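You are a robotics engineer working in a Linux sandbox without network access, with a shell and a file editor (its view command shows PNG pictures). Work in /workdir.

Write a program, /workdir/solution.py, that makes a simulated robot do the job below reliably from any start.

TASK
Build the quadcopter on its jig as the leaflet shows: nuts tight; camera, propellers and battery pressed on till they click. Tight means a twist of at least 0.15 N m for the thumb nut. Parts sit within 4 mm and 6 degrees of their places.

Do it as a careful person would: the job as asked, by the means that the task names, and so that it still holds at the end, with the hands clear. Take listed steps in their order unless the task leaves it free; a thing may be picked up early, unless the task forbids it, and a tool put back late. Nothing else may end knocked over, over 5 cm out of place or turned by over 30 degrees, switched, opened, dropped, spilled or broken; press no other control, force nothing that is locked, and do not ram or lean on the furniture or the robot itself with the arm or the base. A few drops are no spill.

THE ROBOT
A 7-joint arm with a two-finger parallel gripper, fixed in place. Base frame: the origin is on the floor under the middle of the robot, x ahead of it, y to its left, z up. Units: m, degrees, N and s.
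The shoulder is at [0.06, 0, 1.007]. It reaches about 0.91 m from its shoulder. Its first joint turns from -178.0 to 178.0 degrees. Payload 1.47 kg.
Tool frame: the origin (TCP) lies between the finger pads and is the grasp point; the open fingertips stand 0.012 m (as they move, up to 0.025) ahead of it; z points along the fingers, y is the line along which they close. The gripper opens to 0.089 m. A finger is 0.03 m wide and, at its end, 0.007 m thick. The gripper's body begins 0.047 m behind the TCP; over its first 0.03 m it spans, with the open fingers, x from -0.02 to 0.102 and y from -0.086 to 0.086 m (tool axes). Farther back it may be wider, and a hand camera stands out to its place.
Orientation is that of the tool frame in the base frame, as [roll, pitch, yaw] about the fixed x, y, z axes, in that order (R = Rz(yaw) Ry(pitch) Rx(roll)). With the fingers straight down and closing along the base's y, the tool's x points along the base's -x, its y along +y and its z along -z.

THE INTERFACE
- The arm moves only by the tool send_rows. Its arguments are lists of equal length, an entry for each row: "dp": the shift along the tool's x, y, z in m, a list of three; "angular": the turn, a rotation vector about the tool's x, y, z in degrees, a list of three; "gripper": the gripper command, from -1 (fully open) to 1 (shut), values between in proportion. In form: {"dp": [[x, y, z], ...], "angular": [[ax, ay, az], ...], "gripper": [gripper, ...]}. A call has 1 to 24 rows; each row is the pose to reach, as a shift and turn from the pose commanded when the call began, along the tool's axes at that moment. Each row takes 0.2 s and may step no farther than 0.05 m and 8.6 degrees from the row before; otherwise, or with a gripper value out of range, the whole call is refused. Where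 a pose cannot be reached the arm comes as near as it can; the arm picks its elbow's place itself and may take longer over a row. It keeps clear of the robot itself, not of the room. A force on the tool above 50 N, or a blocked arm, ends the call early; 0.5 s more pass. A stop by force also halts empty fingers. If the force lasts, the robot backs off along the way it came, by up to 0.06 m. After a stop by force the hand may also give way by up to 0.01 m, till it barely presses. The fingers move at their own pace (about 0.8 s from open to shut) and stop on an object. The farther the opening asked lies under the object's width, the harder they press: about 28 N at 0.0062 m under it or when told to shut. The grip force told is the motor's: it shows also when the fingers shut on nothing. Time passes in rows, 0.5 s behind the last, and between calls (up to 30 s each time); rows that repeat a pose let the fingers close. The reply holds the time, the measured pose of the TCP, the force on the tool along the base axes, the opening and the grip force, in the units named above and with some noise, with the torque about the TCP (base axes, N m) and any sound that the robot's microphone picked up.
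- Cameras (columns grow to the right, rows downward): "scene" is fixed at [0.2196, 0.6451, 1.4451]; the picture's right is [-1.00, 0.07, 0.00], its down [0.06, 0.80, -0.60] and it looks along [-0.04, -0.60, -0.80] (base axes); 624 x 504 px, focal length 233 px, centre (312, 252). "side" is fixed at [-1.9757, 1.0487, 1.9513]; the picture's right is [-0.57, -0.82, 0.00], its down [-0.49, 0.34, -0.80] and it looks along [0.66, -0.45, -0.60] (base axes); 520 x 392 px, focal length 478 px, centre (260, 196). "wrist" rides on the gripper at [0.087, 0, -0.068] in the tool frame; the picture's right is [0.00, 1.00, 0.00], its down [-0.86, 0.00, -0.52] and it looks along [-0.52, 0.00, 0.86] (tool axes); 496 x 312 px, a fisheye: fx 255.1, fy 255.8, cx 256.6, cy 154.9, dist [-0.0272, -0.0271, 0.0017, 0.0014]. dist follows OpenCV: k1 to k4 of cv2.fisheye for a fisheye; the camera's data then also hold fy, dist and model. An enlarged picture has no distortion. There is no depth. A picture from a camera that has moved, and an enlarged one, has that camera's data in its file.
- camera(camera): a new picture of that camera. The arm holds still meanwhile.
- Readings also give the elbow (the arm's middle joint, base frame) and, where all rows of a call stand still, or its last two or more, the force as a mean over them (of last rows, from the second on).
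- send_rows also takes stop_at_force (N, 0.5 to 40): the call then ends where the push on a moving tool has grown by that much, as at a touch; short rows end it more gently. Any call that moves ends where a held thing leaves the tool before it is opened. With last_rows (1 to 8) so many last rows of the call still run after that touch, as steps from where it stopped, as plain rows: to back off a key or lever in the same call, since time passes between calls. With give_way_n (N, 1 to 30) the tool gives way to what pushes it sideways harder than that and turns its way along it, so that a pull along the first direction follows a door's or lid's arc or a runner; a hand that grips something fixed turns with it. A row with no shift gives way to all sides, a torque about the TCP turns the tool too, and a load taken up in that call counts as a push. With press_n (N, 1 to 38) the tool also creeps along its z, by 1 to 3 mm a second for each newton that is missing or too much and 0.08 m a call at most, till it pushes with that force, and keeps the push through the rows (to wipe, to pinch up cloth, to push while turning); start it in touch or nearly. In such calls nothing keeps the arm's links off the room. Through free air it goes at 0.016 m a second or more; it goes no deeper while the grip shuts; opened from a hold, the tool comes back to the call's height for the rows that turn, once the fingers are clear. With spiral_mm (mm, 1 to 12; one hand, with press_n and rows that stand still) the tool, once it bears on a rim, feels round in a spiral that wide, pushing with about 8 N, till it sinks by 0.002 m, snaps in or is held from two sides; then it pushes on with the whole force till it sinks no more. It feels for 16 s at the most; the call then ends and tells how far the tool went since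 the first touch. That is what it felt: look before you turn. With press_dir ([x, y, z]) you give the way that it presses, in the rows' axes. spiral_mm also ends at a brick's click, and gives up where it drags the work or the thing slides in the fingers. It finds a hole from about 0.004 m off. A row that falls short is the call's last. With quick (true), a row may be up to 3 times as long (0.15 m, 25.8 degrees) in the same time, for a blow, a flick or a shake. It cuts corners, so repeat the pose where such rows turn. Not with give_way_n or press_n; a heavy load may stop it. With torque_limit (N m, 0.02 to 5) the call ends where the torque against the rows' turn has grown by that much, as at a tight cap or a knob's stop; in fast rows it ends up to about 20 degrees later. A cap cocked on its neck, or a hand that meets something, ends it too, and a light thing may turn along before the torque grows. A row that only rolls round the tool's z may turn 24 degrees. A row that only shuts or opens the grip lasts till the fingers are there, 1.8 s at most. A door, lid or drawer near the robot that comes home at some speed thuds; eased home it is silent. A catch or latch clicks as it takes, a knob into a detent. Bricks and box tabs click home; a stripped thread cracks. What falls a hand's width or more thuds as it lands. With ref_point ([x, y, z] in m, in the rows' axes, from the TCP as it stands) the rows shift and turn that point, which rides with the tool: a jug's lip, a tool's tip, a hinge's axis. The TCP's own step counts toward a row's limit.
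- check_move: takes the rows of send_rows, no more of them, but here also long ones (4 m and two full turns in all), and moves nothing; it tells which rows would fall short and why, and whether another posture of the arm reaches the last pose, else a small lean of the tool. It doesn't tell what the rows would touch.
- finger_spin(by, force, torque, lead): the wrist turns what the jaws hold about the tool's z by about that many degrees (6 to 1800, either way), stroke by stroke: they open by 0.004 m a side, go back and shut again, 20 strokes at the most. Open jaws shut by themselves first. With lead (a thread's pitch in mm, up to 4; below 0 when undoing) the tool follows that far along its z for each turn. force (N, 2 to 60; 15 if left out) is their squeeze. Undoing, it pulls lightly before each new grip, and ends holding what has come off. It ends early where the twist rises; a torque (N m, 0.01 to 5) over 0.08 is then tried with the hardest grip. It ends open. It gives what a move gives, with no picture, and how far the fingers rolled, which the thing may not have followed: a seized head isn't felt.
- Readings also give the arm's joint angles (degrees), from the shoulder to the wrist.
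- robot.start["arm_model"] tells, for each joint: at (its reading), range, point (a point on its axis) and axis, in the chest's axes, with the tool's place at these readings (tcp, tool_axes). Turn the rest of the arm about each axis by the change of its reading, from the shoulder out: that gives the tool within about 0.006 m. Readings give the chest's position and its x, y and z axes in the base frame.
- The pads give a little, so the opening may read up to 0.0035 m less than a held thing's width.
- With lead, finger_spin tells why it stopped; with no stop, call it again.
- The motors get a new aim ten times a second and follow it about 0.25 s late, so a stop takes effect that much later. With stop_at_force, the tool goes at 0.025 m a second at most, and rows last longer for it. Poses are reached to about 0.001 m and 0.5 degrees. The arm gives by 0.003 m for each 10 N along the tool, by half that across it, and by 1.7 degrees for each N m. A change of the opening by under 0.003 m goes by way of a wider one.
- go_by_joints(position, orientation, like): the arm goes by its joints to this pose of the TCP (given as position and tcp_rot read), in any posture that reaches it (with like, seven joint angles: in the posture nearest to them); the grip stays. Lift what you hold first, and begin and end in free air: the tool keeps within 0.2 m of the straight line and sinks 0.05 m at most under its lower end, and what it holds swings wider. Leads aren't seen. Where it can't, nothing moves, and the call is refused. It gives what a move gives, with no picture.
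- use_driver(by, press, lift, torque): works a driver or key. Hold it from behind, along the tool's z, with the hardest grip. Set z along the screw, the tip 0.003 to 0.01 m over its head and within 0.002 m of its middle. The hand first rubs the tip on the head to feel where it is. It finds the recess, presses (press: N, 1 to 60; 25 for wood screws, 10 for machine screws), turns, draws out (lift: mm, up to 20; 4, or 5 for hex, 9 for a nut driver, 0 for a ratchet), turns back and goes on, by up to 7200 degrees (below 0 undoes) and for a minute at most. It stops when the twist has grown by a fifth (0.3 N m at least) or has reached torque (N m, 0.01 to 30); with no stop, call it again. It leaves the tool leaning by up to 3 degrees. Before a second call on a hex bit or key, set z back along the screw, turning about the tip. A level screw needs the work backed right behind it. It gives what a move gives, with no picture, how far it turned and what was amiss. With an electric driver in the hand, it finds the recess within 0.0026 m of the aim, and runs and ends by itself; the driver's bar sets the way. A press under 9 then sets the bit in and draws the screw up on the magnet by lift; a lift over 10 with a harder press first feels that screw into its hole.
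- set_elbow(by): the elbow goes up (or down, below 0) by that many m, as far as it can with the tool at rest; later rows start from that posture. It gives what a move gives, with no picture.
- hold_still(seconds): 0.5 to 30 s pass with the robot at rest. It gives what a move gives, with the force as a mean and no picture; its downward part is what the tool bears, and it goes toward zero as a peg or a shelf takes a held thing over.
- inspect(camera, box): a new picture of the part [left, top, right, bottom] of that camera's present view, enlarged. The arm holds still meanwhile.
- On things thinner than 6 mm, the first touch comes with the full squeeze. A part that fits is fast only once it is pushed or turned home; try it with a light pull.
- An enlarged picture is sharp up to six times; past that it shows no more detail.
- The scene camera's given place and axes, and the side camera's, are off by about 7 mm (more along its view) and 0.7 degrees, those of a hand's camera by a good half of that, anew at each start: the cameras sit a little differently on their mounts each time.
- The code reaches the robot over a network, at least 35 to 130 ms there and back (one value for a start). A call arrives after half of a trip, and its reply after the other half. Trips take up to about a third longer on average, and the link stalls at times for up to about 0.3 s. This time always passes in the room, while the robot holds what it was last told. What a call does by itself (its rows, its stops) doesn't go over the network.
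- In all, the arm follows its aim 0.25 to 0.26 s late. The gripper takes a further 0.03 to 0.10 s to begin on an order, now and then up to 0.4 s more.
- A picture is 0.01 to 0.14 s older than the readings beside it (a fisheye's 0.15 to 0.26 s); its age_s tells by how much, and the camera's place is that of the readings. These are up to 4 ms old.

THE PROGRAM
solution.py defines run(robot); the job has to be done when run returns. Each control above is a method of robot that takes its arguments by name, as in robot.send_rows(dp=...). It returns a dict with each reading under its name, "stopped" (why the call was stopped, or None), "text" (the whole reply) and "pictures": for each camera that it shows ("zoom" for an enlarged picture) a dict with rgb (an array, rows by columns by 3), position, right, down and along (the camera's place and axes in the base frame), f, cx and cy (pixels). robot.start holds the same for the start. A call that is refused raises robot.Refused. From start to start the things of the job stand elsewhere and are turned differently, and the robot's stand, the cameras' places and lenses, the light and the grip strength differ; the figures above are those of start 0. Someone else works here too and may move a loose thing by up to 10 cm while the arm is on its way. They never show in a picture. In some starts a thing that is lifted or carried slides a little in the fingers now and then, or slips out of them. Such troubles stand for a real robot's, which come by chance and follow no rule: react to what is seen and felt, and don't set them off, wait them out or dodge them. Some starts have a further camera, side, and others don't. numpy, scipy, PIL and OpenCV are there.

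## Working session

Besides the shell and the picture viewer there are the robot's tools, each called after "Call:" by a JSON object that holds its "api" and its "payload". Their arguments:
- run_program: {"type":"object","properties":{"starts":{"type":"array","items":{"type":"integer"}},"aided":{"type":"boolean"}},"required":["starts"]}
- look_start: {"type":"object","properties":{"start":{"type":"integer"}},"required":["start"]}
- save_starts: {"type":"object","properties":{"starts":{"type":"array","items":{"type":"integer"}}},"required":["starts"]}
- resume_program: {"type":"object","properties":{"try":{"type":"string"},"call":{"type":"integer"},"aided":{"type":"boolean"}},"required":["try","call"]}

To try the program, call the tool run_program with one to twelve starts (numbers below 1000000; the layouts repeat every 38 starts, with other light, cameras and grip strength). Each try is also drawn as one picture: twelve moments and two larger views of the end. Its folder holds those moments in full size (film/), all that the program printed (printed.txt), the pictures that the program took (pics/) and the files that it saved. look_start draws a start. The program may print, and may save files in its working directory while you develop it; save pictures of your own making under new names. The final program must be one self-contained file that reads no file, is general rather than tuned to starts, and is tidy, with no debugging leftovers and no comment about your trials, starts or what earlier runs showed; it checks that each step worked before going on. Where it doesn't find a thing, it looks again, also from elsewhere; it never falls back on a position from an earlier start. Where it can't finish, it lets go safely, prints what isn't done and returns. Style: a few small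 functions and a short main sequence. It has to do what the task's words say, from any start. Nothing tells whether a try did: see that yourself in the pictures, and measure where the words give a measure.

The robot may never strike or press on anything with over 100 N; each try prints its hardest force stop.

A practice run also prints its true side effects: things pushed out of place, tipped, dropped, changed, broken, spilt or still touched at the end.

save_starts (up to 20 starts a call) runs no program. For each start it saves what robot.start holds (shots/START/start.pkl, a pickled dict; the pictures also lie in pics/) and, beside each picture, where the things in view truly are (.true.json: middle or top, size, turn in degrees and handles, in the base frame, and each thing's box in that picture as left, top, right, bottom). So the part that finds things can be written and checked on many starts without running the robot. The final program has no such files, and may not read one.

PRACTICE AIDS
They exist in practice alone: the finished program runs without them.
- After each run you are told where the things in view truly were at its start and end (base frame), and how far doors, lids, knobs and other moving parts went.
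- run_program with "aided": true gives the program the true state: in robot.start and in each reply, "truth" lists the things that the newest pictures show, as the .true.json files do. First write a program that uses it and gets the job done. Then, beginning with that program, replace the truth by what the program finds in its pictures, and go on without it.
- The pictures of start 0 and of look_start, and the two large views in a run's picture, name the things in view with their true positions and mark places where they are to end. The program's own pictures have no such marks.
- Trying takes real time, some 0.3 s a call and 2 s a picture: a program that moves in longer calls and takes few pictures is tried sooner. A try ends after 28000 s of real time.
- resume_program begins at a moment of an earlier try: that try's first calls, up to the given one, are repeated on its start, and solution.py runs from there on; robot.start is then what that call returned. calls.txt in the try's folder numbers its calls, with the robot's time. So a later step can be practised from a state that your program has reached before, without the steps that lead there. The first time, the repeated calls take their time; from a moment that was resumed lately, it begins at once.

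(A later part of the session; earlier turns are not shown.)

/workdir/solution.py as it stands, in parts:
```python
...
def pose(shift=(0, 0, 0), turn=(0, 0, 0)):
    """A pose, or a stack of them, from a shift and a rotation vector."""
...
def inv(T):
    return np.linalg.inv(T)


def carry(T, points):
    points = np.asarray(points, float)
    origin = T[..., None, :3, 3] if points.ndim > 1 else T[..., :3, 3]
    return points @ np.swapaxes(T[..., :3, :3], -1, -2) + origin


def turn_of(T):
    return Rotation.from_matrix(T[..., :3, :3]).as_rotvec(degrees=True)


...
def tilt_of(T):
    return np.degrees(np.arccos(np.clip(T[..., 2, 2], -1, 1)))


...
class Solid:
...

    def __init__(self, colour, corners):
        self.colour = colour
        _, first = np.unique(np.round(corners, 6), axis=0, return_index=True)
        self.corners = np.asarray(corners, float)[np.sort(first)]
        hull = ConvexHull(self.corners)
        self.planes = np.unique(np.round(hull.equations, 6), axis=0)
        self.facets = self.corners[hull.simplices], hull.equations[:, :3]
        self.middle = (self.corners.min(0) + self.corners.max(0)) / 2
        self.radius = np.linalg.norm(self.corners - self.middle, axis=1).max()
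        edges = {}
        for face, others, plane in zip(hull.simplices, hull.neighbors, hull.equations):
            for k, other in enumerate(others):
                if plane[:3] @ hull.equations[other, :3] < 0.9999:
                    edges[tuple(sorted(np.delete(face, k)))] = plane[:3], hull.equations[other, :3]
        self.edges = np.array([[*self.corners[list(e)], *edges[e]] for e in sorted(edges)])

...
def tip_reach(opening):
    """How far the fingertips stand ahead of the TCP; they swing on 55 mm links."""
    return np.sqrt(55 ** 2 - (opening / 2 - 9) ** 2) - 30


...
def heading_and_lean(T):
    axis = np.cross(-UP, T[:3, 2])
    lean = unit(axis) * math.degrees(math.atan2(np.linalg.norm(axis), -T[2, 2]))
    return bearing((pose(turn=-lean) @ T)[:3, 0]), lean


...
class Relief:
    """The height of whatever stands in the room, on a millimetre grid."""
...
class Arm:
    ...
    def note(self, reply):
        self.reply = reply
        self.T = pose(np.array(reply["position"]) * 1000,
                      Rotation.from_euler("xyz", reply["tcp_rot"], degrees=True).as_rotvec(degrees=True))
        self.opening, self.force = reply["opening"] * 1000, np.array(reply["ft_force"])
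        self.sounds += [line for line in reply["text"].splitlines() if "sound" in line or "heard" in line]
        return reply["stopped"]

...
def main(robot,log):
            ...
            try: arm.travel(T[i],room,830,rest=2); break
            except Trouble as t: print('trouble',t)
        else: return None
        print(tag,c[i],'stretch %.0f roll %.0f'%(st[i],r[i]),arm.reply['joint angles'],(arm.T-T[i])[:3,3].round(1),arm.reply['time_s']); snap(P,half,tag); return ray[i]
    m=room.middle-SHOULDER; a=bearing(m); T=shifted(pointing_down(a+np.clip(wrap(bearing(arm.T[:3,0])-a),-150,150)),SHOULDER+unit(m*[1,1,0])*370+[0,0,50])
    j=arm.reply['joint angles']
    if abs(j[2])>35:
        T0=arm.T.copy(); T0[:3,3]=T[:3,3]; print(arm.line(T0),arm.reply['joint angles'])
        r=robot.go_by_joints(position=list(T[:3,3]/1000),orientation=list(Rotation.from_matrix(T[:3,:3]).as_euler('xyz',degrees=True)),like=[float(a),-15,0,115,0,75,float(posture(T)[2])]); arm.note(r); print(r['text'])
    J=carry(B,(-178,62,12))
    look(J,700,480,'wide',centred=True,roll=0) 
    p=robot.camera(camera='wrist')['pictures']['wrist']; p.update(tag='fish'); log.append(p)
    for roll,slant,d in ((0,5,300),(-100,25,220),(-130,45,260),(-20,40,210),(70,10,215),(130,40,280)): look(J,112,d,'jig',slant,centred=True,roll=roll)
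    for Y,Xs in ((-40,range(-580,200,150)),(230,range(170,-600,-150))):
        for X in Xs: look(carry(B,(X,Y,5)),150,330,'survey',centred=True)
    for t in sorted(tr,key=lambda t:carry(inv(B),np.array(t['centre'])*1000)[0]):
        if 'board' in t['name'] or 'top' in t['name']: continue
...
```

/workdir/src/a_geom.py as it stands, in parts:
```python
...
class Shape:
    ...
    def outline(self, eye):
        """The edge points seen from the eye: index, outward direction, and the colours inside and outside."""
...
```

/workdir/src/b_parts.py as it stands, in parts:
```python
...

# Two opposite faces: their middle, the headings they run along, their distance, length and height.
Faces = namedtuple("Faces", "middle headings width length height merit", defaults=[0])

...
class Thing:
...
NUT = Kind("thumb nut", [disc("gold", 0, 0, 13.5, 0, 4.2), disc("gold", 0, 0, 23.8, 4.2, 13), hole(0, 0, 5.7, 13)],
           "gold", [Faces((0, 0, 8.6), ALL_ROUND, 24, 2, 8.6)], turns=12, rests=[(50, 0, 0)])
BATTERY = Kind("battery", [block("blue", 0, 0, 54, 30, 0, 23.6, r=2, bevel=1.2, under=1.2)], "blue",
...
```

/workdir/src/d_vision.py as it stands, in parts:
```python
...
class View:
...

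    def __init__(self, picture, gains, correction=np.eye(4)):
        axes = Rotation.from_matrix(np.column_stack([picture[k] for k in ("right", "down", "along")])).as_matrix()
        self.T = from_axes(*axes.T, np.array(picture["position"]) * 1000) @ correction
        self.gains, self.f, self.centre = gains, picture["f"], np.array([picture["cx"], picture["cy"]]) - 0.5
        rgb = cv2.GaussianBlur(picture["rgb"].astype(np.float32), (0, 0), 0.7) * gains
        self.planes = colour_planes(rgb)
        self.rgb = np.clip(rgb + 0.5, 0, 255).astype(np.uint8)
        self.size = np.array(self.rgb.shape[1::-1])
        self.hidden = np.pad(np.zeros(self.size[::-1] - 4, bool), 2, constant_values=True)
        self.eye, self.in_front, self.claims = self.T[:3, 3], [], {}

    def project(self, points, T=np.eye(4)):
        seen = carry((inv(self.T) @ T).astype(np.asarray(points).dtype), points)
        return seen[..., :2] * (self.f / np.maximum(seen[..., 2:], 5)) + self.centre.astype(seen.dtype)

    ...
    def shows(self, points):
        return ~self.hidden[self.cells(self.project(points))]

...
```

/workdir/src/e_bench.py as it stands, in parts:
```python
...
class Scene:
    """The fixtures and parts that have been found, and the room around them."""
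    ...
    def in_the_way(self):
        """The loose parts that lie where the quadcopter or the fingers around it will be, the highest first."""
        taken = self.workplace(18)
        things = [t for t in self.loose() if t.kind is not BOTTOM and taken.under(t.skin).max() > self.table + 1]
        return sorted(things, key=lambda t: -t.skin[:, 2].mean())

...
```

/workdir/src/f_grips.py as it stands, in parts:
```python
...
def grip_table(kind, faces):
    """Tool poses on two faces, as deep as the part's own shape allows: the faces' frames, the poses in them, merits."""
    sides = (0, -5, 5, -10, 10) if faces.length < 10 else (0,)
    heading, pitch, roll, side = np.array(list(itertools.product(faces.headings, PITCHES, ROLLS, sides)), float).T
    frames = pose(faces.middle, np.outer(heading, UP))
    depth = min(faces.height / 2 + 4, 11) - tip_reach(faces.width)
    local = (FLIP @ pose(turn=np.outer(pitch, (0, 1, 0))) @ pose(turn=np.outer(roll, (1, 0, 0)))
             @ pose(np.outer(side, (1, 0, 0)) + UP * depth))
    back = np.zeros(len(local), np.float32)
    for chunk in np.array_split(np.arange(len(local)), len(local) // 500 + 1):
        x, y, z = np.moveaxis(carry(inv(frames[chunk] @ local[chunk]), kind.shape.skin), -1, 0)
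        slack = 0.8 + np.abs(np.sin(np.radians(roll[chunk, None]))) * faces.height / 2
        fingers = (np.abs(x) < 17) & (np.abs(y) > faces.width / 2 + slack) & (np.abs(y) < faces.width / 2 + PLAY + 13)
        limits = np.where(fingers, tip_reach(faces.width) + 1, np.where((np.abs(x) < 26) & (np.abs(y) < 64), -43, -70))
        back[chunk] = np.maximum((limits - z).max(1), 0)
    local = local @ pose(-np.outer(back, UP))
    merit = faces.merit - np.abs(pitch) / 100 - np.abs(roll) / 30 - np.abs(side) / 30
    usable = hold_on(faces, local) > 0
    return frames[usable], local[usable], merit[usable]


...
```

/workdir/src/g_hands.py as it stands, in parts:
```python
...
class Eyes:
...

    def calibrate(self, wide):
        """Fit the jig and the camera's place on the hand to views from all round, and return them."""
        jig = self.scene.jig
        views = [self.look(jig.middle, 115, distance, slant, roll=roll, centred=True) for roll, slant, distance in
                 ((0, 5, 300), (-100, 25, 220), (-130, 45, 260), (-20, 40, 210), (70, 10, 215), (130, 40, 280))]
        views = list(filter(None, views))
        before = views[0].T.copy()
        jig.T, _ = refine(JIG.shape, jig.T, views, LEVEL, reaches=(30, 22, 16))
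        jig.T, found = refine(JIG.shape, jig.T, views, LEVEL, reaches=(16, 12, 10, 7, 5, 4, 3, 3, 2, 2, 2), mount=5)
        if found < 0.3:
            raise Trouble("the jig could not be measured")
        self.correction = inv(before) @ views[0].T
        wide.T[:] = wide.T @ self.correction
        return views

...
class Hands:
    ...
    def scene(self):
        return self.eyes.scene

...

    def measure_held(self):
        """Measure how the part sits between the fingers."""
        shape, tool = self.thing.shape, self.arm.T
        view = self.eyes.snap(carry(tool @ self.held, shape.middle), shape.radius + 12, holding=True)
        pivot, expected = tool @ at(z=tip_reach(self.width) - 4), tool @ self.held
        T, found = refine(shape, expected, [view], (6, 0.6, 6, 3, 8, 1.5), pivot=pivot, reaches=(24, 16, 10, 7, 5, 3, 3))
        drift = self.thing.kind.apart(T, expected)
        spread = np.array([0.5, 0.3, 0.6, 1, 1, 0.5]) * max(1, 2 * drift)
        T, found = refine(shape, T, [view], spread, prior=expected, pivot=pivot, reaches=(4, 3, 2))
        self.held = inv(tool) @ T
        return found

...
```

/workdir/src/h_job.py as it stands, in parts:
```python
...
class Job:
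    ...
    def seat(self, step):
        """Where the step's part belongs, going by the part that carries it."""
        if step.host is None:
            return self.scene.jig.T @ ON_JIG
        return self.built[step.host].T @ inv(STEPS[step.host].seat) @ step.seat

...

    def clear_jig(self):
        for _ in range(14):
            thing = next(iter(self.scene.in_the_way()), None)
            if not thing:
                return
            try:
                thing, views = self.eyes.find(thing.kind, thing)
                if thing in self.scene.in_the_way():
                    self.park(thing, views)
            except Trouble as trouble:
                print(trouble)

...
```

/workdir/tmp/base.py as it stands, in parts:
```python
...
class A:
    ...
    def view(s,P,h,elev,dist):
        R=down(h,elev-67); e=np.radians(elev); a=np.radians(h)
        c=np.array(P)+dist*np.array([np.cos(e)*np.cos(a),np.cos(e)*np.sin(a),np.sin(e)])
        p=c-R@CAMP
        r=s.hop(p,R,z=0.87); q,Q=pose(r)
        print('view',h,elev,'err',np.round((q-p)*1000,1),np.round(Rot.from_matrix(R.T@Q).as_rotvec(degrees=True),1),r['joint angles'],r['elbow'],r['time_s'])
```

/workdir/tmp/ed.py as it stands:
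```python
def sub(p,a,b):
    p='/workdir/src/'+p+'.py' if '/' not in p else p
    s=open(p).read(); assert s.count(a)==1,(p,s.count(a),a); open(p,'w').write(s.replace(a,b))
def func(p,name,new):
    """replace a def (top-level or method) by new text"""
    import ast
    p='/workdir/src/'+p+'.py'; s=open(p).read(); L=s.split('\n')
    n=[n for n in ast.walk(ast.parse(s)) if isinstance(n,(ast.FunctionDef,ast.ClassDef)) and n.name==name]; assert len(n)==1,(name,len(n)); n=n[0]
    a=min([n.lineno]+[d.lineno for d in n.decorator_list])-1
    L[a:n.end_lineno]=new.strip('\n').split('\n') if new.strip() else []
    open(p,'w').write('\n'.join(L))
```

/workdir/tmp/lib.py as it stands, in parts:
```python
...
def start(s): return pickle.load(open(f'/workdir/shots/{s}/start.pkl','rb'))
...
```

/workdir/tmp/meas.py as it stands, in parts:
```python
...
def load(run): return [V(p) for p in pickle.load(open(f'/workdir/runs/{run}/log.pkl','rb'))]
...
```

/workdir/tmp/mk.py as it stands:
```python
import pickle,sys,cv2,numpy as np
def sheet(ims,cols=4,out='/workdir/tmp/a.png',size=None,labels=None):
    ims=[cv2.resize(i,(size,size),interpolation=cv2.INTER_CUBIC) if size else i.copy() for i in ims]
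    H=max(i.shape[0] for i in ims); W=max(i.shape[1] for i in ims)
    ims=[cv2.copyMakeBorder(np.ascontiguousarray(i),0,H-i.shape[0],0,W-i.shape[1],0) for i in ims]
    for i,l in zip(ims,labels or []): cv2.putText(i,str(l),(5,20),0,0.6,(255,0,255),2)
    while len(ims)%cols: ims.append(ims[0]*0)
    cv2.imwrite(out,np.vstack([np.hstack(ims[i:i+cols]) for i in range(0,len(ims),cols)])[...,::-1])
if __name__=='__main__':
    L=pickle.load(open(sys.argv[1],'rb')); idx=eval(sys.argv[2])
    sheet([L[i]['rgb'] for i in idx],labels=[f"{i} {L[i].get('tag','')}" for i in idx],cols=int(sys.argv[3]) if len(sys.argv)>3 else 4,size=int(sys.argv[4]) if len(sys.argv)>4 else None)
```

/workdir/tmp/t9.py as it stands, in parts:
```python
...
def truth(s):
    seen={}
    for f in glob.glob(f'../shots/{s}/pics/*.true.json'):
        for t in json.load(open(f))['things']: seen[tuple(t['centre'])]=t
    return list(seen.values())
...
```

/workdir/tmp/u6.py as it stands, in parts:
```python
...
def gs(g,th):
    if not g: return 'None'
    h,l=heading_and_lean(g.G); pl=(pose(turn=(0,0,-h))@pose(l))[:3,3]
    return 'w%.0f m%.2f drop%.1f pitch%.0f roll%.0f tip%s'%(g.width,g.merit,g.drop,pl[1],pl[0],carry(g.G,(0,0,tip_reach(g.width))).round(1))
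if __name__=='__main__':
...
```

```bash
cd /workdir && cat > build.py <<'E'
"""build.py [final | dev [STATE.pkl] [extra.py]]"""
import sys,glob,base64,zlib
src=''.join(open(f).read() for f in sorted(glob.glob('/workdir/src/*.py')))
if sys.argv[1:2]!=['final']:
    state=[a for a in sys.argv[1:] if a.endswith('.pkl')]
    src+='\nSTATE=%r\n'%(base64.b64encode(zlib.compress(open(state[0],'rb').read())) if state else None)+open('/workdir/tmp/dev.py').read()
    for a in sys.argv[1:]:
        if a.endswith('.py'): src+='\n'+open(a).read()
compile(src,'solution.py','exec'); open('/workdir/solution.py','w').write(src); print(len(src.splitlines()),'lines')
E
cat > tmp/dev.py <<'E'
# ---- development logging
import sys,pickle,time,base64,zlib,traceback,resource,builtins
np.set_printoptions(precision=2,suppress=True,linewidth=200)
KINDS={k.name:k for k in [JIG,*CARDS,*SEARCH_ORDER]}
class D: calls=0; t=0; pics=0; log=None; job=None; truth=None; sheet=[]; n=0; t0=time.time(); views=[]
def log(*a): builtins.print('%4d %6.1f'%(D.calls,D.t),*a,file=D.log,flush=True)
def print(*a): log('!!',*a); builtins.print(D.calls,*a)
class Spy:
    def __init__(s,r): s.r=r; s.start=r.start; s.Refused=r.Refused
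    def __getattr__(s,name):
        def f(**k):
            try: r=getattr(s.r,name)(**k)
            except Exception as e: log('REFUSED',name,e); raise
            D.calls+=1; D.t=r.get('time_s',D.t); o={a:b for a,b in k.items() if a not in('dp','angular','gripper')}
            if r.get('truth'): D.truth=r['truth']
            if name in('inspect','camera'): D.pics+=1; return r
            extra=[l for l in r['text'].splitlines() if not re.match(r'(time_s|position|tcp_rot|ft_force|moment|opening|grip_force|joint angles|elbow|chest)',l)]
            log('  .',name[:9],len(k.get('dp',())),o if name!='go_by_joints' else '','z%.1f'%(r['position'][2]*1000),'F',r['ft_force'],'o%.1f'%(r['opening']*1000),'g%.0f'%r['grip_force'],r['stopped'] or '',' | '.join(extra)[:400])
            return r
        return f
def ps(T): return '%s %s'%(T[:3,3].round(2),turn_of(T).round(1))
def over(v,items,label):
    im=(255*(v.rgb/255.)**.7).astype(np.uint8)
    for sh,T in items:
        k,out,ci,co=sh.outline(carry(inv(T),v.eye))
        for u in v.project(sh.points[k],T)[::2]:
            if abs(u).max()<5000: cv2.circle(im,(int(u[0]*16),int(u[1]*16)),10,(0,255,0),-1,cv2.LINE_AA,4)
    cv2.putText(im,'%d %s'%(v.index,label),(4,16),0,.55,(255,0,255),2); cv2.imwrite('v%03d.jpg'%v.index,im[...,::-1],[1,88])
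def wrapm(cls,name,after=None,before=None):
    f=getattr(cls,name)
    def g(s,*a,**k):
        b=before(s,*a,**k) if before else None; r=f(s,*a,**k)
        if after: after(s,r,b,*a,**k)
        return r
    setattr(cls,name,g)
def things_of(sc): return [(t.kind.name,t.T.copy(),t.loose,t.parked) for t in sc.things]
def _pic(s,r,b,*a): D.last=r
wrapm(Arm,'picture',_pic)
def _snap(s,v,b,*a,**k):
    v.index=D.pics; D.view=v; p=dict(D.last); p['rgb']=cv2.imencode('.png',p['rgb'])[1]
    h=D.job.hands
    pickle.dump(dict(picture=p,gains=v.gains,correction=s.correction,tool=s.arm.T,opening=s.arm.opening,things=things_of(s.scene) if s.scene else [],held=(h.thing.kind.name,h.held) if h.thing else None,call=D.calls),open('p%03d.pkl'%v.index,'wb'))
wrapm(Eyes,'snap',_snap)
def tru(t):
    tr=D.truth['things'] if isinstance(D.truth,dict) else D.truth
    if not tr: return ''
    x=min(tr,key=lambda x:np.linalg.norm(np.array(x['centre'])*1000-t.middle)); d=np.array(x['centre'])*1000-t.middle
    return 'TRUE d%s t%s'%(d.round(1),x.get('tilt')) if np.linalg.norm(d)<20 else ''
def desc(t): return '%s fit%.2f at%s t%.0f %s'%(t.kind.name,getattr(t,'fit',0),carry(inv(D.job.scene.jig.T),t.middle).round(),tilt_of(t.T),tru(t))
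def _upd(s,r,b,views,*a,**k):
    for v in views: over(v,[(t.shape,t.T) for t in s.things if t.kind not in CARDS and v.shows(t.skin).any()],'update')
    now=set(s.things)
    for t in now-set(b): log('   + found',desc(t))
    for t in set(b)-now: log('   - lost',desc(t))
wrapm(Scene,'update',_upd,lambda s,*a,**k:list(s.things))
wrapm(Eyes,'find',lambda s,r,b,*a:log('find',desc(r[0]),[v.index for v in r[1]]))
wrapm(Eyes,'calibrate',lambda s,r,b,*a:(log('calibrated',ps(s.correction),ps(s.scene.jig.T)),[over(v,[(JIG.shape,s.scene.jig.T)],'cal') for v in r]))
wrapm(Scene,'confirm',lambda s,r,b,t,vs,v:(log('confirm',r,v.index,ps(inv(b)@t.T)),over(v,[(t.shape,t.T)],'confirm')),lambda s,t,*a:t.T.copy())
def gs(g):
    h,l=heading_and_lean(g.G); pl=(pose(turn=(0,0,-h))@pose(l))[:3,3]
    return 'w%.0f m%.2f drop%.1f pitch%.0f roll%.0f tip%s'%(g.width,g.merit,g.drop,pl[1],pl[0],carry(g.G,(0,0,tip_reach(g.width))).round(1))
wrapm(Hands,'pick',None,lambda s,t,g,*a:log('pick',t.kind.name,gs(g),'to',carry(inv(s.scene.jig.T),g.goal[:3,3]).round()))
wrapm(Hands,'measure_held',lambda s,r,b,*a:(log('held',D.view.index,r,ps(inv(b)@s.held)),over(D.view,[(s.thing.shape,s.arm.T@s.held)],'held')),lambda s,*a:s.held.copy())
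wrapm(Hands,'insert',lambda s,r,b,goal,*a:log('inserted',ps(inv(goal)@s.arm.T@s.held)))
wrapm(Hands,'feel_to',lambda s,r,b,*a:log('   left %.1f'%r))
def save(job,name):
    sc=job.scene
    pickle.dump(dict(call=D.calls,things=things_of(sc),built=[sc.things.index(t) for t in job.built],gains=job.eyes.gains,correction=job.eyes.correction,frame=sc.backdrop.frame,
      heights=sc.backdrop.heights.astype(np.int16),clear=sc.clear.heights.astype(np.int16),grip=job.arm.grip),open(name,'wb'))
def _do(s,step): log('==== STEP',len(s.built),step.kind.name,'real %.0f cpu %.0f mem %.0f'%(time.time()-D.t0,time.process_time(),resource.getrusage(0).ru_maxrss/1e3)); save(s,'state%02d.pkl'%len(s.built))
def _done(s,r,b,step):
    t=s.built[-1]; log('BUILT',t.kind.name,min((ps(inv(s.seat(step)@W)@t.T) for W in sorted(t.kind.twins,key=lambda W:np.abs(s.seat(step)@W-t.T).sum())[:1])),tru(t)); over(D.view,[(t.shape,t.T)],'built')
wrapm(Job,'do',_done,_do)
wrapm(Job,'clear_jig',None,lambda s:(log('==== CLEAR',[desc(t) for t in s.scene.in_the_way()]),save(s,'stateC.pkl')))
def _init(s,r,b,*a): D.job=s
wrapm(Job,'__init__',_init)
def restore(robot):
    st=pickle.loads(zlib.decompress(base64.b64decode(STATE))); job=Job(robot); sc=Scene.__new__(Scene); sc.things=[]
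    for n,T,l,p in st['things']: t=Thing(KINDS[n],T,l); t.parked=p; sc.things.append(t)
    sc.jig=sc.things[0]; sc.table=sc.jig.T[2,3]-8; sc.backdrop=Relief(st['frame'],st['heights'].astype(np.float32)); sc.clear=Relief(st['frame'],st['clear'].astype(np.float32)); sc.bare=Relief(st['frame'],0*sc.clear.heights)
    job.eyes.scene,job.eyes.gains,job.eyes.correction=sc,st['gains'],st['correction']; job.built=[sc.things[k] for k in st['built']]; job.arm.grip=st['grip']; D.calls=st['call']; return job
def resumed(job):
    if not job.built: job.clear_jig()
    for step in STEPS[len(job.built):]: job.do(step)
_run=run
def run(robot):
    D.log=open('out.txt','w'); robot=Spy(robot); D.truth=robot.start.get('truth')
    try: resumed(restore(robot)) if STATE else _run(robot)
    except Exception: log(traceback.format_exc()); builtins.print(traceback.format_exc()[-500:])
    log('END real %.0f cpu %.0f'%(time.time()-D.t0,time.process_time()))
E
cd tmp && python - <<'E'
from ed import *
sub('b_parts','''# Two opposite faces: their middle, the headings they run along, their distance, length and height.
Faces = namedtuple("Faces", "middle headings width length height merit", defaults=[0])''','''# Two opposite faces: their middle, the headings they run along, their distance, length and height,
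# how much they are liked for a grip, and how far past them the fingertips may reach.
Faces = namedtuple("Faces", "middle headings width length height merit past", defaults=[0, 4])''')
sub('b_parts','Faces((0, 0, 8.6), ALL_ROUND, 24, 2, 8.6)','Faces((0, 0, 8.6), ALL_ROUND, 24, 2, 8.6, past=-0.8)')
sub('f_grips','faces.height / 2 + 4, 11','faces.height / 2 + faces.past, 11')
E
cd .. && python build.py && (for i in $(seq 1 8); do sleep 20; ps aux --sort=-%cpu | head -3 | cut -c1-150; done > tmp/ps.txt 2>&1 &)
```

```text
1663 lines
```

Call:
{"api": "run_program", "payload": {"starts": [2,5,4], "aided": true}}

```text
start 2: the program ran to its end; ended at 160 s after 89 calls; force stops 0; side effects: none; picture: runs/009_start2/film.png
truly, at the start (base frame, m): bottom plate middle [0.625, 0.362, 0.768], turned 50.0 degrees; red motor arm middle [0.237, 0.667, 0.76], turned -146.0 degrees; yellow motor arm middle [0.299, 0.576, 0.761], turned 140.0 degrees; yellow motor arm middle [0.329, 0.213, 0.755], turned -27.0 degrees; red motor arm middle [0.168, 0.506, 0.766], turned 173.0 degrees; spacer sleeve middle [0.231, 0.289, 0.752], turned 40.0 degrees; spacer sleeve middle [0.627, 0.124, 0.758], turned 12.0 degrees; clamp plate middle [0.673, 0.246, 0.761], turned 139.0 degrees; speed controller board middle [0.532, 0.171, 0.756], turned -45.0 degrees; flight controller board middle [0.578, 0.115, 0.756], turned -45.0 degrees; top plate middle [0.736, 0.136, 0.759], turned -45.0 degrees; red propeller middle [0.447, 0.491, 0.746], turned -166.0 degrees; yellow propeller middle [0.336, 0.356, 0.746], turned 19.0 degrees; yellow propeller middle [0.157, 0.482, 0.751], turned 40.0 degrees; red propeller middle [0.344, 0.703, 0.744], turned -52.0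 degrees; thumb nut middle [0.465, 0.275, 0.754], turned 57.0 degrees
truly, at the end (base frame, m): bottom plate middle [0.625, 0.362, 0.768], turned 50.0 degrees; red motor arm middle [0.237, 0.667, 0.76], turned -146.0 degrees; yellow motor arm middle [0.299, 0.576, 0.761], turned 140.0 degrees; yellow motor arm middle [0.329, 0.213, 0.755], turned -27.0 degrees; red motor arm middle [0.168, 0.506, 0.766], turned 173.0 degrees; spacer sleeve middle [0.231, 0.289, 0.752], turned 40.0 degrees; clamp plate middle [0.673, 0.246, 0.761], turned 139.0 degrees; speed controller board middle [0.532, 0.171, 0.756], turned -45.0 degrees; flight controller board middle [0.578, 0.115, 0.756], turned -45.0 degrees; top plate middle [0.736, 0.136, 0.759], turned -45.0 degrees; red propeller middle [0.359, 0.458, 0.75], turned -122.0 degrees; yellow propeller middle [0.294, 0.471, 0.75], turned -58.0 degrees; yellow propeller middle [0.157, 0.482, 0.751], turned 40.0 degrees; red propeller middle [0.344, 0.703, 0.744], turned -52.0 degrees; thumb nut middle [0.419, 0.177, 0.746], turned 67.0 degrees; thumb nut middle [0.642, -0.05, 0.746], turned -132.0 degrees
89 no bottom plate was found
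89 no bottom plate was found
89 no bottom plate was found
89 no bottom plate was found
89 no bottom plate was found
89 no bottom plate was found
ry: resumed(restore(robot)) if STATE else _run(robot)
                                               ~~~~^^^^^^^
  File "solution.py", line 1571, in run
    job.do(step)
    ~~~~~~^^^^^^
  File "solution.py", line 1605, in g
    b=before(s,*a,**k) if before else None; r=f(s,*a,**k)
                                              ~^^^^^^^^^^
  File "solution.py", line 1563, in do
    raise Trouble(f"the {step.kind.name} could not be fitted")
<run_path>.Trouble: the bottom plate could not be fitted

start 5: the program ran to its end; ended at 345 s after 195 calls; force stops 0; side effects: none; picture: runs/009_start5/film.png
truly, at the start (base frame, m): bottom plate middle [0.636, 0.341, 0.769], turned 58.0 degrees; red motor arm middle [0.224, 0.336, 0.761], turned -111.0 degrees; yellow motor arm middle [0.461, 0.477, 0.755], turned 165.0 degrees; yellow motor arm middle [0.359, 0.535, 0.762], turned -110.0 degrees; red motor arm middle [0.582, 0.208, 0.763], turned 169.0 degrees; spacer sleeve middle [0.362, 0.217, 0.752], turned -140.0 degrees; spacer sleeve middle [0.427, 0.139, 0.752], turned 108.0 degrees; clamp plate middle [0.739, 0.101, 0.766], turned -17.0 degrees; speed controller board middle [0.605, 0.094, 0.756], turned -45.0 degrees; flight controller board middle [0.651, 0.039, 0.756], turned -45.0 degrees; top plate middle [0.809, 0.061, 0.759], turned -45.0 degrees; red propeller middle [0.48, 0.368, 0.749], turned 146.0 degrees; yellow propeller middle [0.218, 0.515, 0.746], turned 52.0 degrees; yellow propeller middle [0.546, 0.448, 0.744], turned 47.0 degrees; red propeller middle [0.321, 0.519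, 0.753], turned -40.0 degrees; thumb nut middle [0.612, -0.091, 0.746], turned -103.0 degrees
truly, at the end (base frame, m): bottom plate middle [0.636, 0.341, 0.769], turned 58.0 degrees; red motor arm middle [0.224, 0.336, 0.761], turned -111.0 degrees; yellow motor arm middle [0.461, 0.477, 0.755], turned 165.0 degrees; yellow motor arm middle [0.359, 0.535, 0.762], turned -110.0 degrees; red motor arm middle [0.499, 0.012, 0.755], turned 120.0 degrees; spacer sleeve middle [0.362, 0.217, 0.752], turned -140.0 degrees; spacer sleeve middle [0.427, 0.139, 0.752], turned 108.0 degrees; clamp plate middle [0.739, 0.101, 0.766], turned -17.0 degrees; speed controller board middle [0.605, 0.094, 0.756], turned -45.0 degrees; flight controller board middle [0.651, 0.039, 0.756], turned -45.0 degrees; top plate middle [0.809, 0.061, 0.759], turned -45.0 degrees; red propeller middle [0.48, 0.368, 0.749], turned 146.0 degrees; yellow propeller middle [0.218, 0.515, 0.746], turned 52.0 degrees; yellow propeller middle [0.546, 0.448, 0.744], turned 47.0 degrees; red propeller middle [0.321, 0.519, 0.753], turned -40.0 degrees; thumb nut middle [0.612, -0.091, 0.746], turned -103.0 degrees
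87 the fingers cannot get at the red propeller
93 the fingers cannot get at the red propeller
99 the fingers cannot get at the red propeller
105 the fingers cannot get at the red propeller
111 the fingers cannot get at the red propeller
117 the fingers cannot get at the clamp plate
121 the fingers cannot get at the clamp plate
127 the fingers cannot get at the red propeller
133 the fingers cannot get at the red propeller
139 the fingers cannot get at the red propeller
145 the fingers cannot get at the red propeller
151 the fingers cannot get at the red propeller
158 the arm did not get to its goal: out of reach
167 the arm did not get to its goal: out of reach
174 the arm did not get to its goal: out of reach
181 the arm did not get to its goal: out of reach
188 the arm did not get to its goal: out of reach
195 the arm did not get to its goal: out of reach
ry: resumed(restore(robot)) if STATE else _run(robot)
                                               ~~~~^^^^^^^
  File "solution.py", line 1571, in run
    job.do(step)
    ~~~~~~^^^^^^
  File "solution.py", line 1605, in g
    b=before(s,*a,**k) if before else None; r=f(s,*a,**k)
                                              ~^^^^^^^^^^
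  File "solution.py", line 1563, in do
    raise Trouble(f"the {step.kind.name} could not be fitted")
<run_path>.Trouble: the bottom plate could not be fitted

start 4: the program ran to its end; ended at 1230 s after 754 calls; force stops 0; side effects: none; picture: runs/009_start4/film.png
truly, at the start (base frame, m): bottom plate middle [0.603, -0.261, 0.769], turned 4.0 degrees; red motor arm middle [0.275, 0.172, 0.758], turned 96.0 degrees; yellow motor arm middle [0.46, -0.033, 0.763], turned -83.0 degrees; yellow motor arm middle [0.452, 0.196, 0.761], turned -47.0 degrees; red motor arm middle [0.565, 0.059, 0.76], turned -83.0 degrees; spacer sleeve middle [0.538, -0.328, 0.758], turned -173.0 degrees; spacer sleeve middle [0.272, -0.099, 0.752], turned 112.0 degrees; clamp plate middle [0.598, -0.414, 0.76], turned 101.0 degrees; speed controller board middle [0.402, -0.312, 0.756], turned -91.0 degrees; flight controller board middle [0.395, -0.384, 0.756], turned -91.0 degrees; top plate middle [0.521, -0.481, 0.759], turned -91.0 degrees; red propeller middle [0.315, -0.16, 0.744], turned -101.0 degrees; yellow propeller middle [0.692, 0.177, 0.744], turned 67.0 degrees; yellow propeller middle [0.42, -0.217, 0.752], turned -43.0 degrees; red propeller middle [0.524, 0.203, 0.75], turned -85.0 degrees; thumb nut middle [0.419, -0.521, 0.752], turned -109.0 degrees
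truly, at the end (base frame, m): bottom plate middle [0.449, -0.145, 0.782], turned -90.0 degrees; red motor arm middle [0.275, 0.172, 0.758], turned 96.0 degrees; yellow motor arm middle [0.46, -0.033, 0.763], turned -83.0 degrees; yellow motor arm middle [0.452, 0.196, 0.761], turned -47.0 degrees; red motor arm middle [0.565, 0.059, 0.76], turned -83.0 degrees; spacer sleeve middle [0.538, -0.328, 0.758], turned -173.0 degrees; spacer sleeve middle [0.272, -0.099, 0.752], turned 112.0 degrees; clamp plate middle [0.598, -0.414, 0.76], turned 101.0 degrees; speed controller board middle [0.402, -0.312, 0.756], turned -91.0 degrees; flight controller board middle [0.395, -0.384, 0.756], turned -91.0 degrees; top plate middle [0.521, -0.481, 0.759], turned -91.0 degrees; red propeller middle [0.315, -0.16, 0.744], turned -101.0 degrees; yellow propeller middle [0.692, 0.177, 0.744], turned 67.0 degrees; yellow propeller middle [0.42, -0.217, 0.752], turned -43.0 degrees; red propeller middle [0.524, 0.203, 0.75], turned -85.0 degrees; thumb nut middle [0.419, -0.521, 0.752], turned -109.0 degrees
32 the fingers cannot get at the yellow propeller
36 the fingers cannot get at the yellow propeller
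40 the fingers cannot get at the yellow propeller
44 the fingers cannot get at the yellow propeller
48 the fingers cannot get at the yellow propeller
52 the fingers cannot get at the yellow propeller
56 the fingers cannot get at the yellow propeller
60 the fingers cannot get at the yellow propeller
64 the fingers cannot get at the yellow propeller
68 the fingers cannot get at the yellow propeller
72 the fingers cannot get at the yellow propeller
76 the fingers cannot get at the yellow propeller
80 the fingers cannot get at the yellow propeller
84 the fingers cannot get at the yellow propeller
204 no yellow motor arm was found
314 no yellow motor arm was found
424 no yellow motor arm was found
534 no yellow motor arm was found
644 no yellow motor arm was found
754 no yellow motor arm was found
resumed(restore(robot)) if STATE else _run(robot)
                                               ~~~~^^^^^^^
  File "solution.py", line 1571, in run
    job.do(step)
    ~~~~~~^^^^^^
  File "solution.py", line 1605, in g
    b=before(s,*a,**k) if before else None; r=f(s,*a,**k)
                                              ~^^^^^^^^^^
  File "solution.py", line 1563, in do
    raise Trouble(f"the {step.kind.name} could not be fitted")
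<run_path>.Trouble: the yellow motor arm could not be fitted
```

```bash
cd /workdir; head -8 tmp/ps.txt; ls runs/009_start2 | tr '\n' ' ' | cut -c1-600; echo; grep -v '^ *[0-9]* *[0-9.]*   \. ' runs/009_start2/out.txt | cut -c1-200 | head -70; grep -A32 'pick' runs/009_start2/out.txt | head -24 | cut -c1-220
```

```text
USER       PID %CPU %MEM    VSZ   RSS TTY      STAT START   TIME COMMAND
root         1  0.3  0.3  65252 12844 ?        S<Ll 16:44   0:03 /process_api --firecracker-init --addr 0.0.0.0:2024 --max-ws-buffer-size 32768 --bloc
USER       PID %CPU %MEM    VSZ   RSS TTY      STAT START   TIME COMMAND
USER       PID %CPU %MEM    VSZ   RSS TTY      STAT START   TIME COMMAND
calls.txt film film.png out.txt p002.pkl p003.pkl p004.pkl p005.pkl p006.pkl p007.pkl p008.pkl p009.pkl p010.pkl p011.pkl p012.pkl p013.pkl p014.pkl p015.pkl p016.pkl p017.pkl p018.pkl p019.pkl p020.pkl p021.pkl p022.pkl p023.pkl pics printed.txt solution.py state00.pkl stateC.pkl v003.jpg v004.jpg v005.jpg v006.jpg v007.jpg v008.jpg v009.jpg v010.jpg v011.jpg v012.jpg v013.jpg v014.jpg v015.jpg v016.jpg v017.jpg v018.jpg v019.jpg v020.jpg v021.jpg v022.jpg v023.jpg 

  19   34.8 calibrated [ 2.56 -2.65 -4.54] [0.  0.2 0.3] [463.87 327.95 748.51] [   0.     0.  -135.1]
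  26   50.2    + found top plate fit0.80 at[-57. 324.  14.] t1 TRUE d[ 2.8 -2.3 -3.8] t0
  26   50.2    + found bottom plate fit0.92 at[-138.   89.   22.] t3 TRUE d[ 0.6 -0.3 -2.4] t3
  26   50.2    + found thumb nut fit0.98 at[165.  23.   0.] t1 
  26   50.2    + found sleeve fit0.93 at[ 193. -137.    1.] t3 TRUE d[0. 0. 3.] t0
  26   50.2    + found red propeller fit1.00 at[-103. -127.   -2.] t15 TRUE d[-0.8  0.5 -0.5] t16
  26   50.2    + found clamp plate fit0.82 at[-305.  417.   14.] t23 
  26   50.2    + found red motor arm fit0.57 at[-388.  211.    0.] t122 
  26   50.2    + found speed controller fit0.69 at[ 63. 162.   4.] t1 TRUE d[-1.3  2.4  3.5] t0
  26   50.2    + found red motor arm fit0.52 at[-248.  125.    8.] t104 
  26   50.2    + found thumb nut fit1.00 at[37. 40.  6.] t1 TRUE d[-0.6  1.1 -0.7] t0
  26   50.2    + found yellow propeller fit1.00 at[  71. -109.   -2.] t9 TRUE d[-0.3  1.  -0.5] t7
  26   50.2    + found yellow motor arm fit0.66 at[-367.  243.    4.] t97 
  26   50.2    + found camera fit1.00 at[-45. 134.   7.] t17 
  26   50.2 ==== CLEAR ['thumb nut fit1.00 at[37. 40.  6.] t1 TRUE d[-0.6  1.1 -0.7] t0', 'red propeller fit1.00 at[-103. -127.   -2.] t15 TRUE d[-0.8  0.5 -0.5] t16', 'yellow propeller fit1.00 at[  7
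  32   68.2 find thumb nut fit1.00 at[37. 40.  7.] t1 TRUE d[-1.1  1.1 -1. ] t0 [12, 13]
  32   68.2 pick thumb nut w24 m0.86 drop0.0 pitch0 roll0 tip[ 1.3 -4.8  5.1] to [140.  76.  -8.]
  35   79.1 confirm True 14 [ 0.05  0.02 -0.13] [ 0.2 -0.2  1.2]
  41   87.2    left 0.5
  45   92.1 held 15 0.7054215830986257 [-1.48  1.52 -1.71] [-0.2 -0.6  0.5]
  46   95.1    left 1.4
  53  105.7 find red propeller fit1.00 at[-103. -126.   -1.] t16 TRUE d[-0.7  1.2 -1.3] t16 [16, 17]
  53  105.7 pick red propeller w14 m0.70 drop0.0 pitch0 roll0 tip[0.  0.  3.5] to [ -16. -164.   -2.]
  55  110.7 confirm True 18 [-0.02 -0.03 -0.05] [ 0.3 -0.1  0. ]
  61  118.6    left -0.7
  65  123.9 held 19 0.8305588932677623 [ 1.22  1.53 -1.53] [ 2.5 -1.3  0.1]
  66  126.8    left 2.0
  73  135.7 find yellow propeller fit1.00 at[  71. -109.   -2.] t7 TRUE d[-0.3  1.2 -0.3] t7 [20, 21]
  73  135.7 pick yellow propeller w14 m-0.63 drop0.0 pitch12 roll-7 tip[-9.5  0.2  7.9] to [  20. -224.   -2.]
  75  139.6 confirm True 22 [-0.06 -0.11  0.1 ] [ 0.1  0.  -0.1]
  81  147.4    left 0.2
  85  154.1 held 23 0.7941983001398503 [-2.5  -1.12 -1.62] [-6.   0.2  1.6]
  86  156.9    left 1.7
  89  160.2 ==== STEP 0 bottom plate real 155 cpu 21 mem 269
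  89  160.2 !! no bottom plate was found
  89  160.2 !! no bottom plate was found
  89  160.2 !! no bottom plate was found
  89  160.2 !! no bottom plate was found
  89  160.2 !! no bottom plate was found
  89  160.2 !! no bottom plate was found
  89  160.2 Traceback (most recent call last):
  File "solution.py", line 1661, in run
    try: resumed(restore(robot)) if STATE else _run(robot)
                                               ~~~~^^^^^^^
  File "solution.py", line 1571, in run
    job.do(step)
    ~~~~~~^^^^^^
  File "solution.py", line 1605, in g
    b=before(s,*a,**k) if before else None; r=f(s,*a,**k)
                                              ~^^^^^^^^^^
  File "solution.py", line 1563, in do
    raise Trouble(f"the {step.kind.name} could not be fitted")
<run_path>.Trouble: the bottom plate could not be fitted

  89  160.2 END real 508 cpu 371
  32   68.2 pick thumb nut w24 m0.86 drop0.0 pitch0 roll0 tip[ 1.3 -4.8  5.1] to [140.  76.  -8.]
  33   76.1   . send_rows 22 {} z825.2 F [-0.5, -0.1, 0.5] o32.6 g0  joints allow a turn about the tool's z of: [150.0, -240.0]
  34   79.1   . send_rows 12 {} z810.2 F [0.1, 0.6, 0.4] o32.6 g0  mean force: [-0.13, -0.14, -0.08] | joints allow a turn about the tool's z of: [80.0, -300.0]
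  35   79.1 confirm True 14 [ 0.05  0.02 -0.13] [ 0.2 -0.2  1.2]
  36   80.8   . send_rows 4 {'stop_at_force': 5} z793.3 F [0.0, -0.1, 0.1] o32.6 g0  joints allow a turn about the tool's z of: [90.0, -300.0]
  37   81.7   . send_rows 2 {} z792.0 F [-0.5, -0.5, -0.1] o32.6 g0  joints allow a turn about the tool's z of: [90.0, -300.0]
  38   82.7   . send_rows 2 {} z792.2 F [0.4, 0.6, 0.2] o32.6 g0  joints allow a turn about the tool's z of: [90.0, -300.0]
  39   83.7   . send_rows 2 {} z791.9 F [-0.1, 0.1, 0.0] o32.6 g0  joints allow a turn about the tool's z of: [120.0, -300.0]
  40   84.6   . send_rows 2 {} z792.9 F [0.4, 0.3, -0.4] o32.6 g0  joints allow a turn about the tool's z of: [90.0, -300.0]
  41   87.2   . send_rows 10 {'stop_at_force': 4.0} z779.0 F [0.1, -0.1, 0.1] o32.6 g0  joints allow a turn about the tool's z of: [130.0, -300.0]
  41   87.2    left 0.5
  42   88.7   . send_rows 2 {} z779.1 F [-0.4, -0.2, -0.9] o23.6 g28  mean force: [0.2, -0.05, 0.42] | joints allow a turn about the tool's z of: [130.0, -300.0]
  43   90.1   . send_rows 4 {} z790.9 F [-0.1, -0.1, -0.5] o23.6 g28  joints allow a turn about the tool's z of: [90.0, -300.0]
  44   92.1   . send_rows 7 {} z785.4 F [0.6, 0.6, 1.3] o23.6 g28  mean force: [-0.09, 0.42, -0.41] | joints allow a turn about the tool's z of: [100.0, -290.0]
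  45   92.1 held 15 0.7054215830986257 [-1.48  1.52 -1.71] [-0.2 -0.6  0.5]
  46   95.1   . send_rows 10 {'stop_at_force': 2.5} z771.2 F [0.4, 0.3, 0.4] o23.6 g28 stopped in row 10: the force on the tool changed by as much as was asked; the commanded pose now lies on the row's line, as far along
  46   95.1    left 1.4
  47   96.2   . send_rows 2 {} z771.2 F [0.8, 0.4, 0.4] o31.9 g0  mean force: [-0.23, -0.03, 0.09] | joints allow a turn about the tool's z of: [100.0, -290.0]
  48   97.4   . send_rows 3 {} z785.4 F [0.8, 0.9, -0.4] o31.9 g0  joints allow a turn about the tool's z of: [100.0, -290.0]
  49   98.4   . send_rows 2 {} z802.9 F [0.7, -0.2, -0.5] o31.9 g0  joints allow a turn about the tool's z of: [100.0, -250.0]
  50  102.3   . send_rows 13 {} z833.4 F [-0.2, 0.2, 0.1] o88.6 g0  mean force: [-0.01, 0.52, 0.01] | joints allow a turn about the tool's z of: [170.0, -260.0]
  52  105.7   . send_rows 13 {} z853.0 F [-0.1, 0.4, -0.3] o88.6 g0  mean force: [-0.26, -0.05, -0.27] | joints allow a turn about the tool's z of: [90.0, -300.0]
  53  105.7 find red propeller fit1.00 at[-103. -126.   -1.] t16 TRUE d[-0.7  1.2 -1.3] t16 [16, 17]
  53  105.7 pick red propeller w14 m0.70 drop0.0 pitch0 roll0 tip[0.  0.  3.5] to [ -16. -164.   -2.]
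```

```bash
cd /workdir/tmp && cat > sh.py <<'E'
import sys,cv2,glob
from mk import sheet
d=sys.argv[1] if '/' in sys.argv[1] else '/workdir/runs/'+sys.argv[1]
ims=[cv2.imread(f'{d}/v{i:03d}.jpg') for i in eval(sys.argv[2])]
sheet([i[...,::-1] for i in ims if i is not None],int(sys.argv[3]) if len(sys.argv)>3 else 4,size=int(sys.argv[4]) if len(sys.argv)>4 else None)
E
python sh.py 009_start2 "[3,4,5,6,7,8,14,15,18,19,22,23]"; python - <<'E'
from lib import *
cal=pickle.load(open('cal.pkl','rb'))
for s,(J,X,g) in cal.items(): print(s,X[:3,3],turn_of(X),J[2,3].round(2))
E
grep -h calibrated ../runs/009*/out.txt; grep -v '^ *[0-9]* *[0-9.]*   \. ' ../runs/009_start4/out.txt | grep -A12 'STEP 0' | cut -c1-200; grep -A30 'pick bottom' ../runs/009_start4/out.txt | sed 's/joints allow.*//' | cut -c1-250
```

```text
0 [-2.82 -0.64 -4.86] [ 0.07  0.16 -0.38] 748.53
1 [0.02 0.7  2.48] [0.2  0.29 0.11] 749.37
2 [ 2.2  -3.02 -4.07] [-0.01  0.24  0.26] 747.93
4 [ 0.07 -0.76  5.75] [-0.59  0.72 -0.27] 748.44
5 [-0.21 -1.48  0.38] [-0.22 -0.52 -0.06] 748.26
6 [ 0.53 -4.49 -4.3 ] [ 0.24 -0.08  0.4 ] 749.05
7 [-2.63 -0.2  -1.94] [-0.11  0.38 -0.51] 748.56
8 [2.57 0.37 0.05] [-0.15 -0.31  0.38] 748.94
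9 [-1.1  -0.4  -4.25] [0.22 0.09 0.65] 748.37
10 [2.83 0.47 7.79] [ 0.33  0.51 -0.32] 748.46
11 [ 3.44  1.19 -5.43] [ 0.01 -0.43  0.43] 748.27
  19   34.8 calibrated [ 2.56 -2.65 -4.54] [0.  0.2 0.3] [463.87 327.95 748.51] [   0.     0.  -135.1]
  18   33.1 calibrated [ 0.77 -1.47  6.14] [-0.7  0.6 -0. ] [ 459.77 -144.34  748.05] [  -0.    -0.  -179.8]
  19   34.3 calibrated [-0.64 -1.17  0.33] [-0.2 -0.4 -0.4] [534.66 257.18 748.36] [  -0.   -0. -135.]
  84  149.5 ==== STEP 0 bottom plate real 172 cpu 40 mem 249
  88  156.2 find bottom plate fit0.97 at[-142.  116.   22.] t4 TRUE d[ 0.5 -0.6 -0.7] t4 [42, 43]
  88  156.2 pick bottom plate w58 m1.30 drop0.0 pitch0 roll0 tip[11.   0.  -3.9] to [-0.  0. 10.]
  93  169.5 confirm True 44 [-0.39  0.12 -0.68] [-0.1  0.3  0.1]
  99  177.1    left 0.6
 103  184.5 held 45 0.7745487889620125 [ 1.13 -0.97 -0.16] [-0.7  0.2 -0. ]
 109  191.5    left 1.7
 109  191.5 inserted [ 0.22 -0.17  0.25] [ 0.3  0.1 -0.1]
 116  200.3 BUILT bottom plate [ 0.44 -0.36  0.49] [ 0.   0.2 -0. ] TRUE d[ 0.7 -1.  -0.5] t0
 116  200.3 ==== STEP 1 yellow motor arm real 212 cpu 43 mem 322
 118  212.8    - lost yellow motor arm fit0.61 at[-416. -191.    8.] t111 
 118  212.8    - lost thumb nut fit0.71 at[-485. -262.    2.] t22 
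 138  248.8    + found thumb nut fit1.00 at[ 43. 375.   3.] t3 TRUE d[ 1.2 -1.   0.5] t0
  88  156.2 pick bottom plate w58 m1.30 drop0.0 pitch0 roll0 tip[11.   0.  -3.9] to [-0.  0. 10.]
  89  163.6   . send_rows 22 {} z858.6 F [0.7, 0.4, -0.1] o66.2 g0  
  90  166.9   . send_rows 14 {} z794.5 F [0.3, 0.4, 0.6] o66.2 g0  mean force: [0.09, 0.02, -0.64] | 
  91  168.3   . set_elbow 0 {'by': 0.3} z794.6 F [-0.1, -0.1, 0.3] o66.2 g0  out of reach, approached as far as the arm can: row 1
  92  169.5   . send_rows 3 {} z794.6 F [-0.6, 0.5, -0.6] o66.2 g0  mean force: [0.04, -0.25, -0.07] | 
  93  169.5 confirm True 44 [-0.39  0.12 -0.68] [-0.1  0.3  0.1]
  94  171.0   . send_rows 4 {'stop_at_force': 5} z775.6 F [0.2, -0.1, 1.0] o66.2 g0  
  95  171.9   . send_rows 2 {} z775.2 F [0.1, -0.8, 0.8] o66.2 g0  
  96  172.9   . send_rows 2 {} z775.5 F [0.6, 0.5, 0.2] o66.2 g0  
  97  173.8   . send_rows 2 {} z776.3 F [-0.4, -0.2, 0.3] o66.2 g0  
  98  174.8   . send_rows 2 {} z774.9 F [-0.4, 0.1, -0.8] o66.2 g0  
  99  177.1   . send_rows 9 {'stop_at_force': 4.0} z762.3 F [-0.6, -0.1, -0.7] o66.2 g0  
  99  177.1    left 0.6
 100  179.0   . send_rows 2 {} z762.6 F [1.0, -0.4, 0.6] o58.0 g28  mean force: [-0.03, -0.05, -0.01] | 
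 101  180.3   . send_rows 4 {} z773.9 F [-0.7, 0.3, -1.0] o58.0 g28  
 102  184.5   . send_rows 17 {} z787.8 F [0.6, -0.8, -0.7] o58.0 g28  mean force: [0.11, -0.42, -0.85] | 
 103  184.5 held 45 0.7745487889620125 [ 1.13 -0.97 -0.16] [-0.7  0.2 -0. ]
 104  185.6   . send_rows 2 {} z784.0 F [0.6, 0.5, 0.0] o58.0 g28  
 105  186.6   . send_rows 2 {} z783.9 F [0.0, -0.1, -0.1] o58.0 g28  
 106  187.5   . send_rows 2 {} z785.2 F [-0.7, -0.7, -0.7] o58.0 g28  
 107  188.5   . send_rows 2 {} z783.5 F [-0.1, 0.2, 0.1] o58.0 g28  
 108  189.4   . send_rows 2 {} z784.3 F [0.2, -0.7, -0.7] o58.0 g28  
 109  191.5   . send_rows 7 {'stop_at_force': 4.0} z776.2 F [-0.3, -1.1, 0.2] o58.0 g28 stopped in row 7: the force on the tool changed by as much as was asked; the commanded pose now lies on the row's line, as far along as the tool got 
 109  191.5    left 1.7
 109  191.5 inserted [ 0.22 -0.17  0.25] [ 0.3  0.1 -0.1]
 110  192.7   . send_rows 2 {} z776.2 F [0.7, -0.2, -0.3] o66.2 g0  mean force: [0.13, 0.14, 0.28] | 
 111  193.8   . send_rows 3 {} z790.6 F [-0.3, 0.2, 0.6] o66.2 g0  
 112  194.8   . send_rows 2 {} z808.2 F [0.7, 0.2, 0.3] o66.2 g0  
 113  197.4   . send_rows 8 {} z870.4 F [-0.3, 0.1, 0.4] o89.0 g0  mean force: [-0.15, 0.08, 0.12] | 
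 115  200.3   . send_rows 10 {} z890.2 F [0.0, -0.1, 0.2] o89.0 g0  mean force: [-0.11, 0.14, 0.31] | 
 116  200.3 BUILT bottom plate [ 0.44 -0.36  0.49] [ 0.   0.2 -0. ] TRUE d[ 0.7 -1.  -0.5] t0
```

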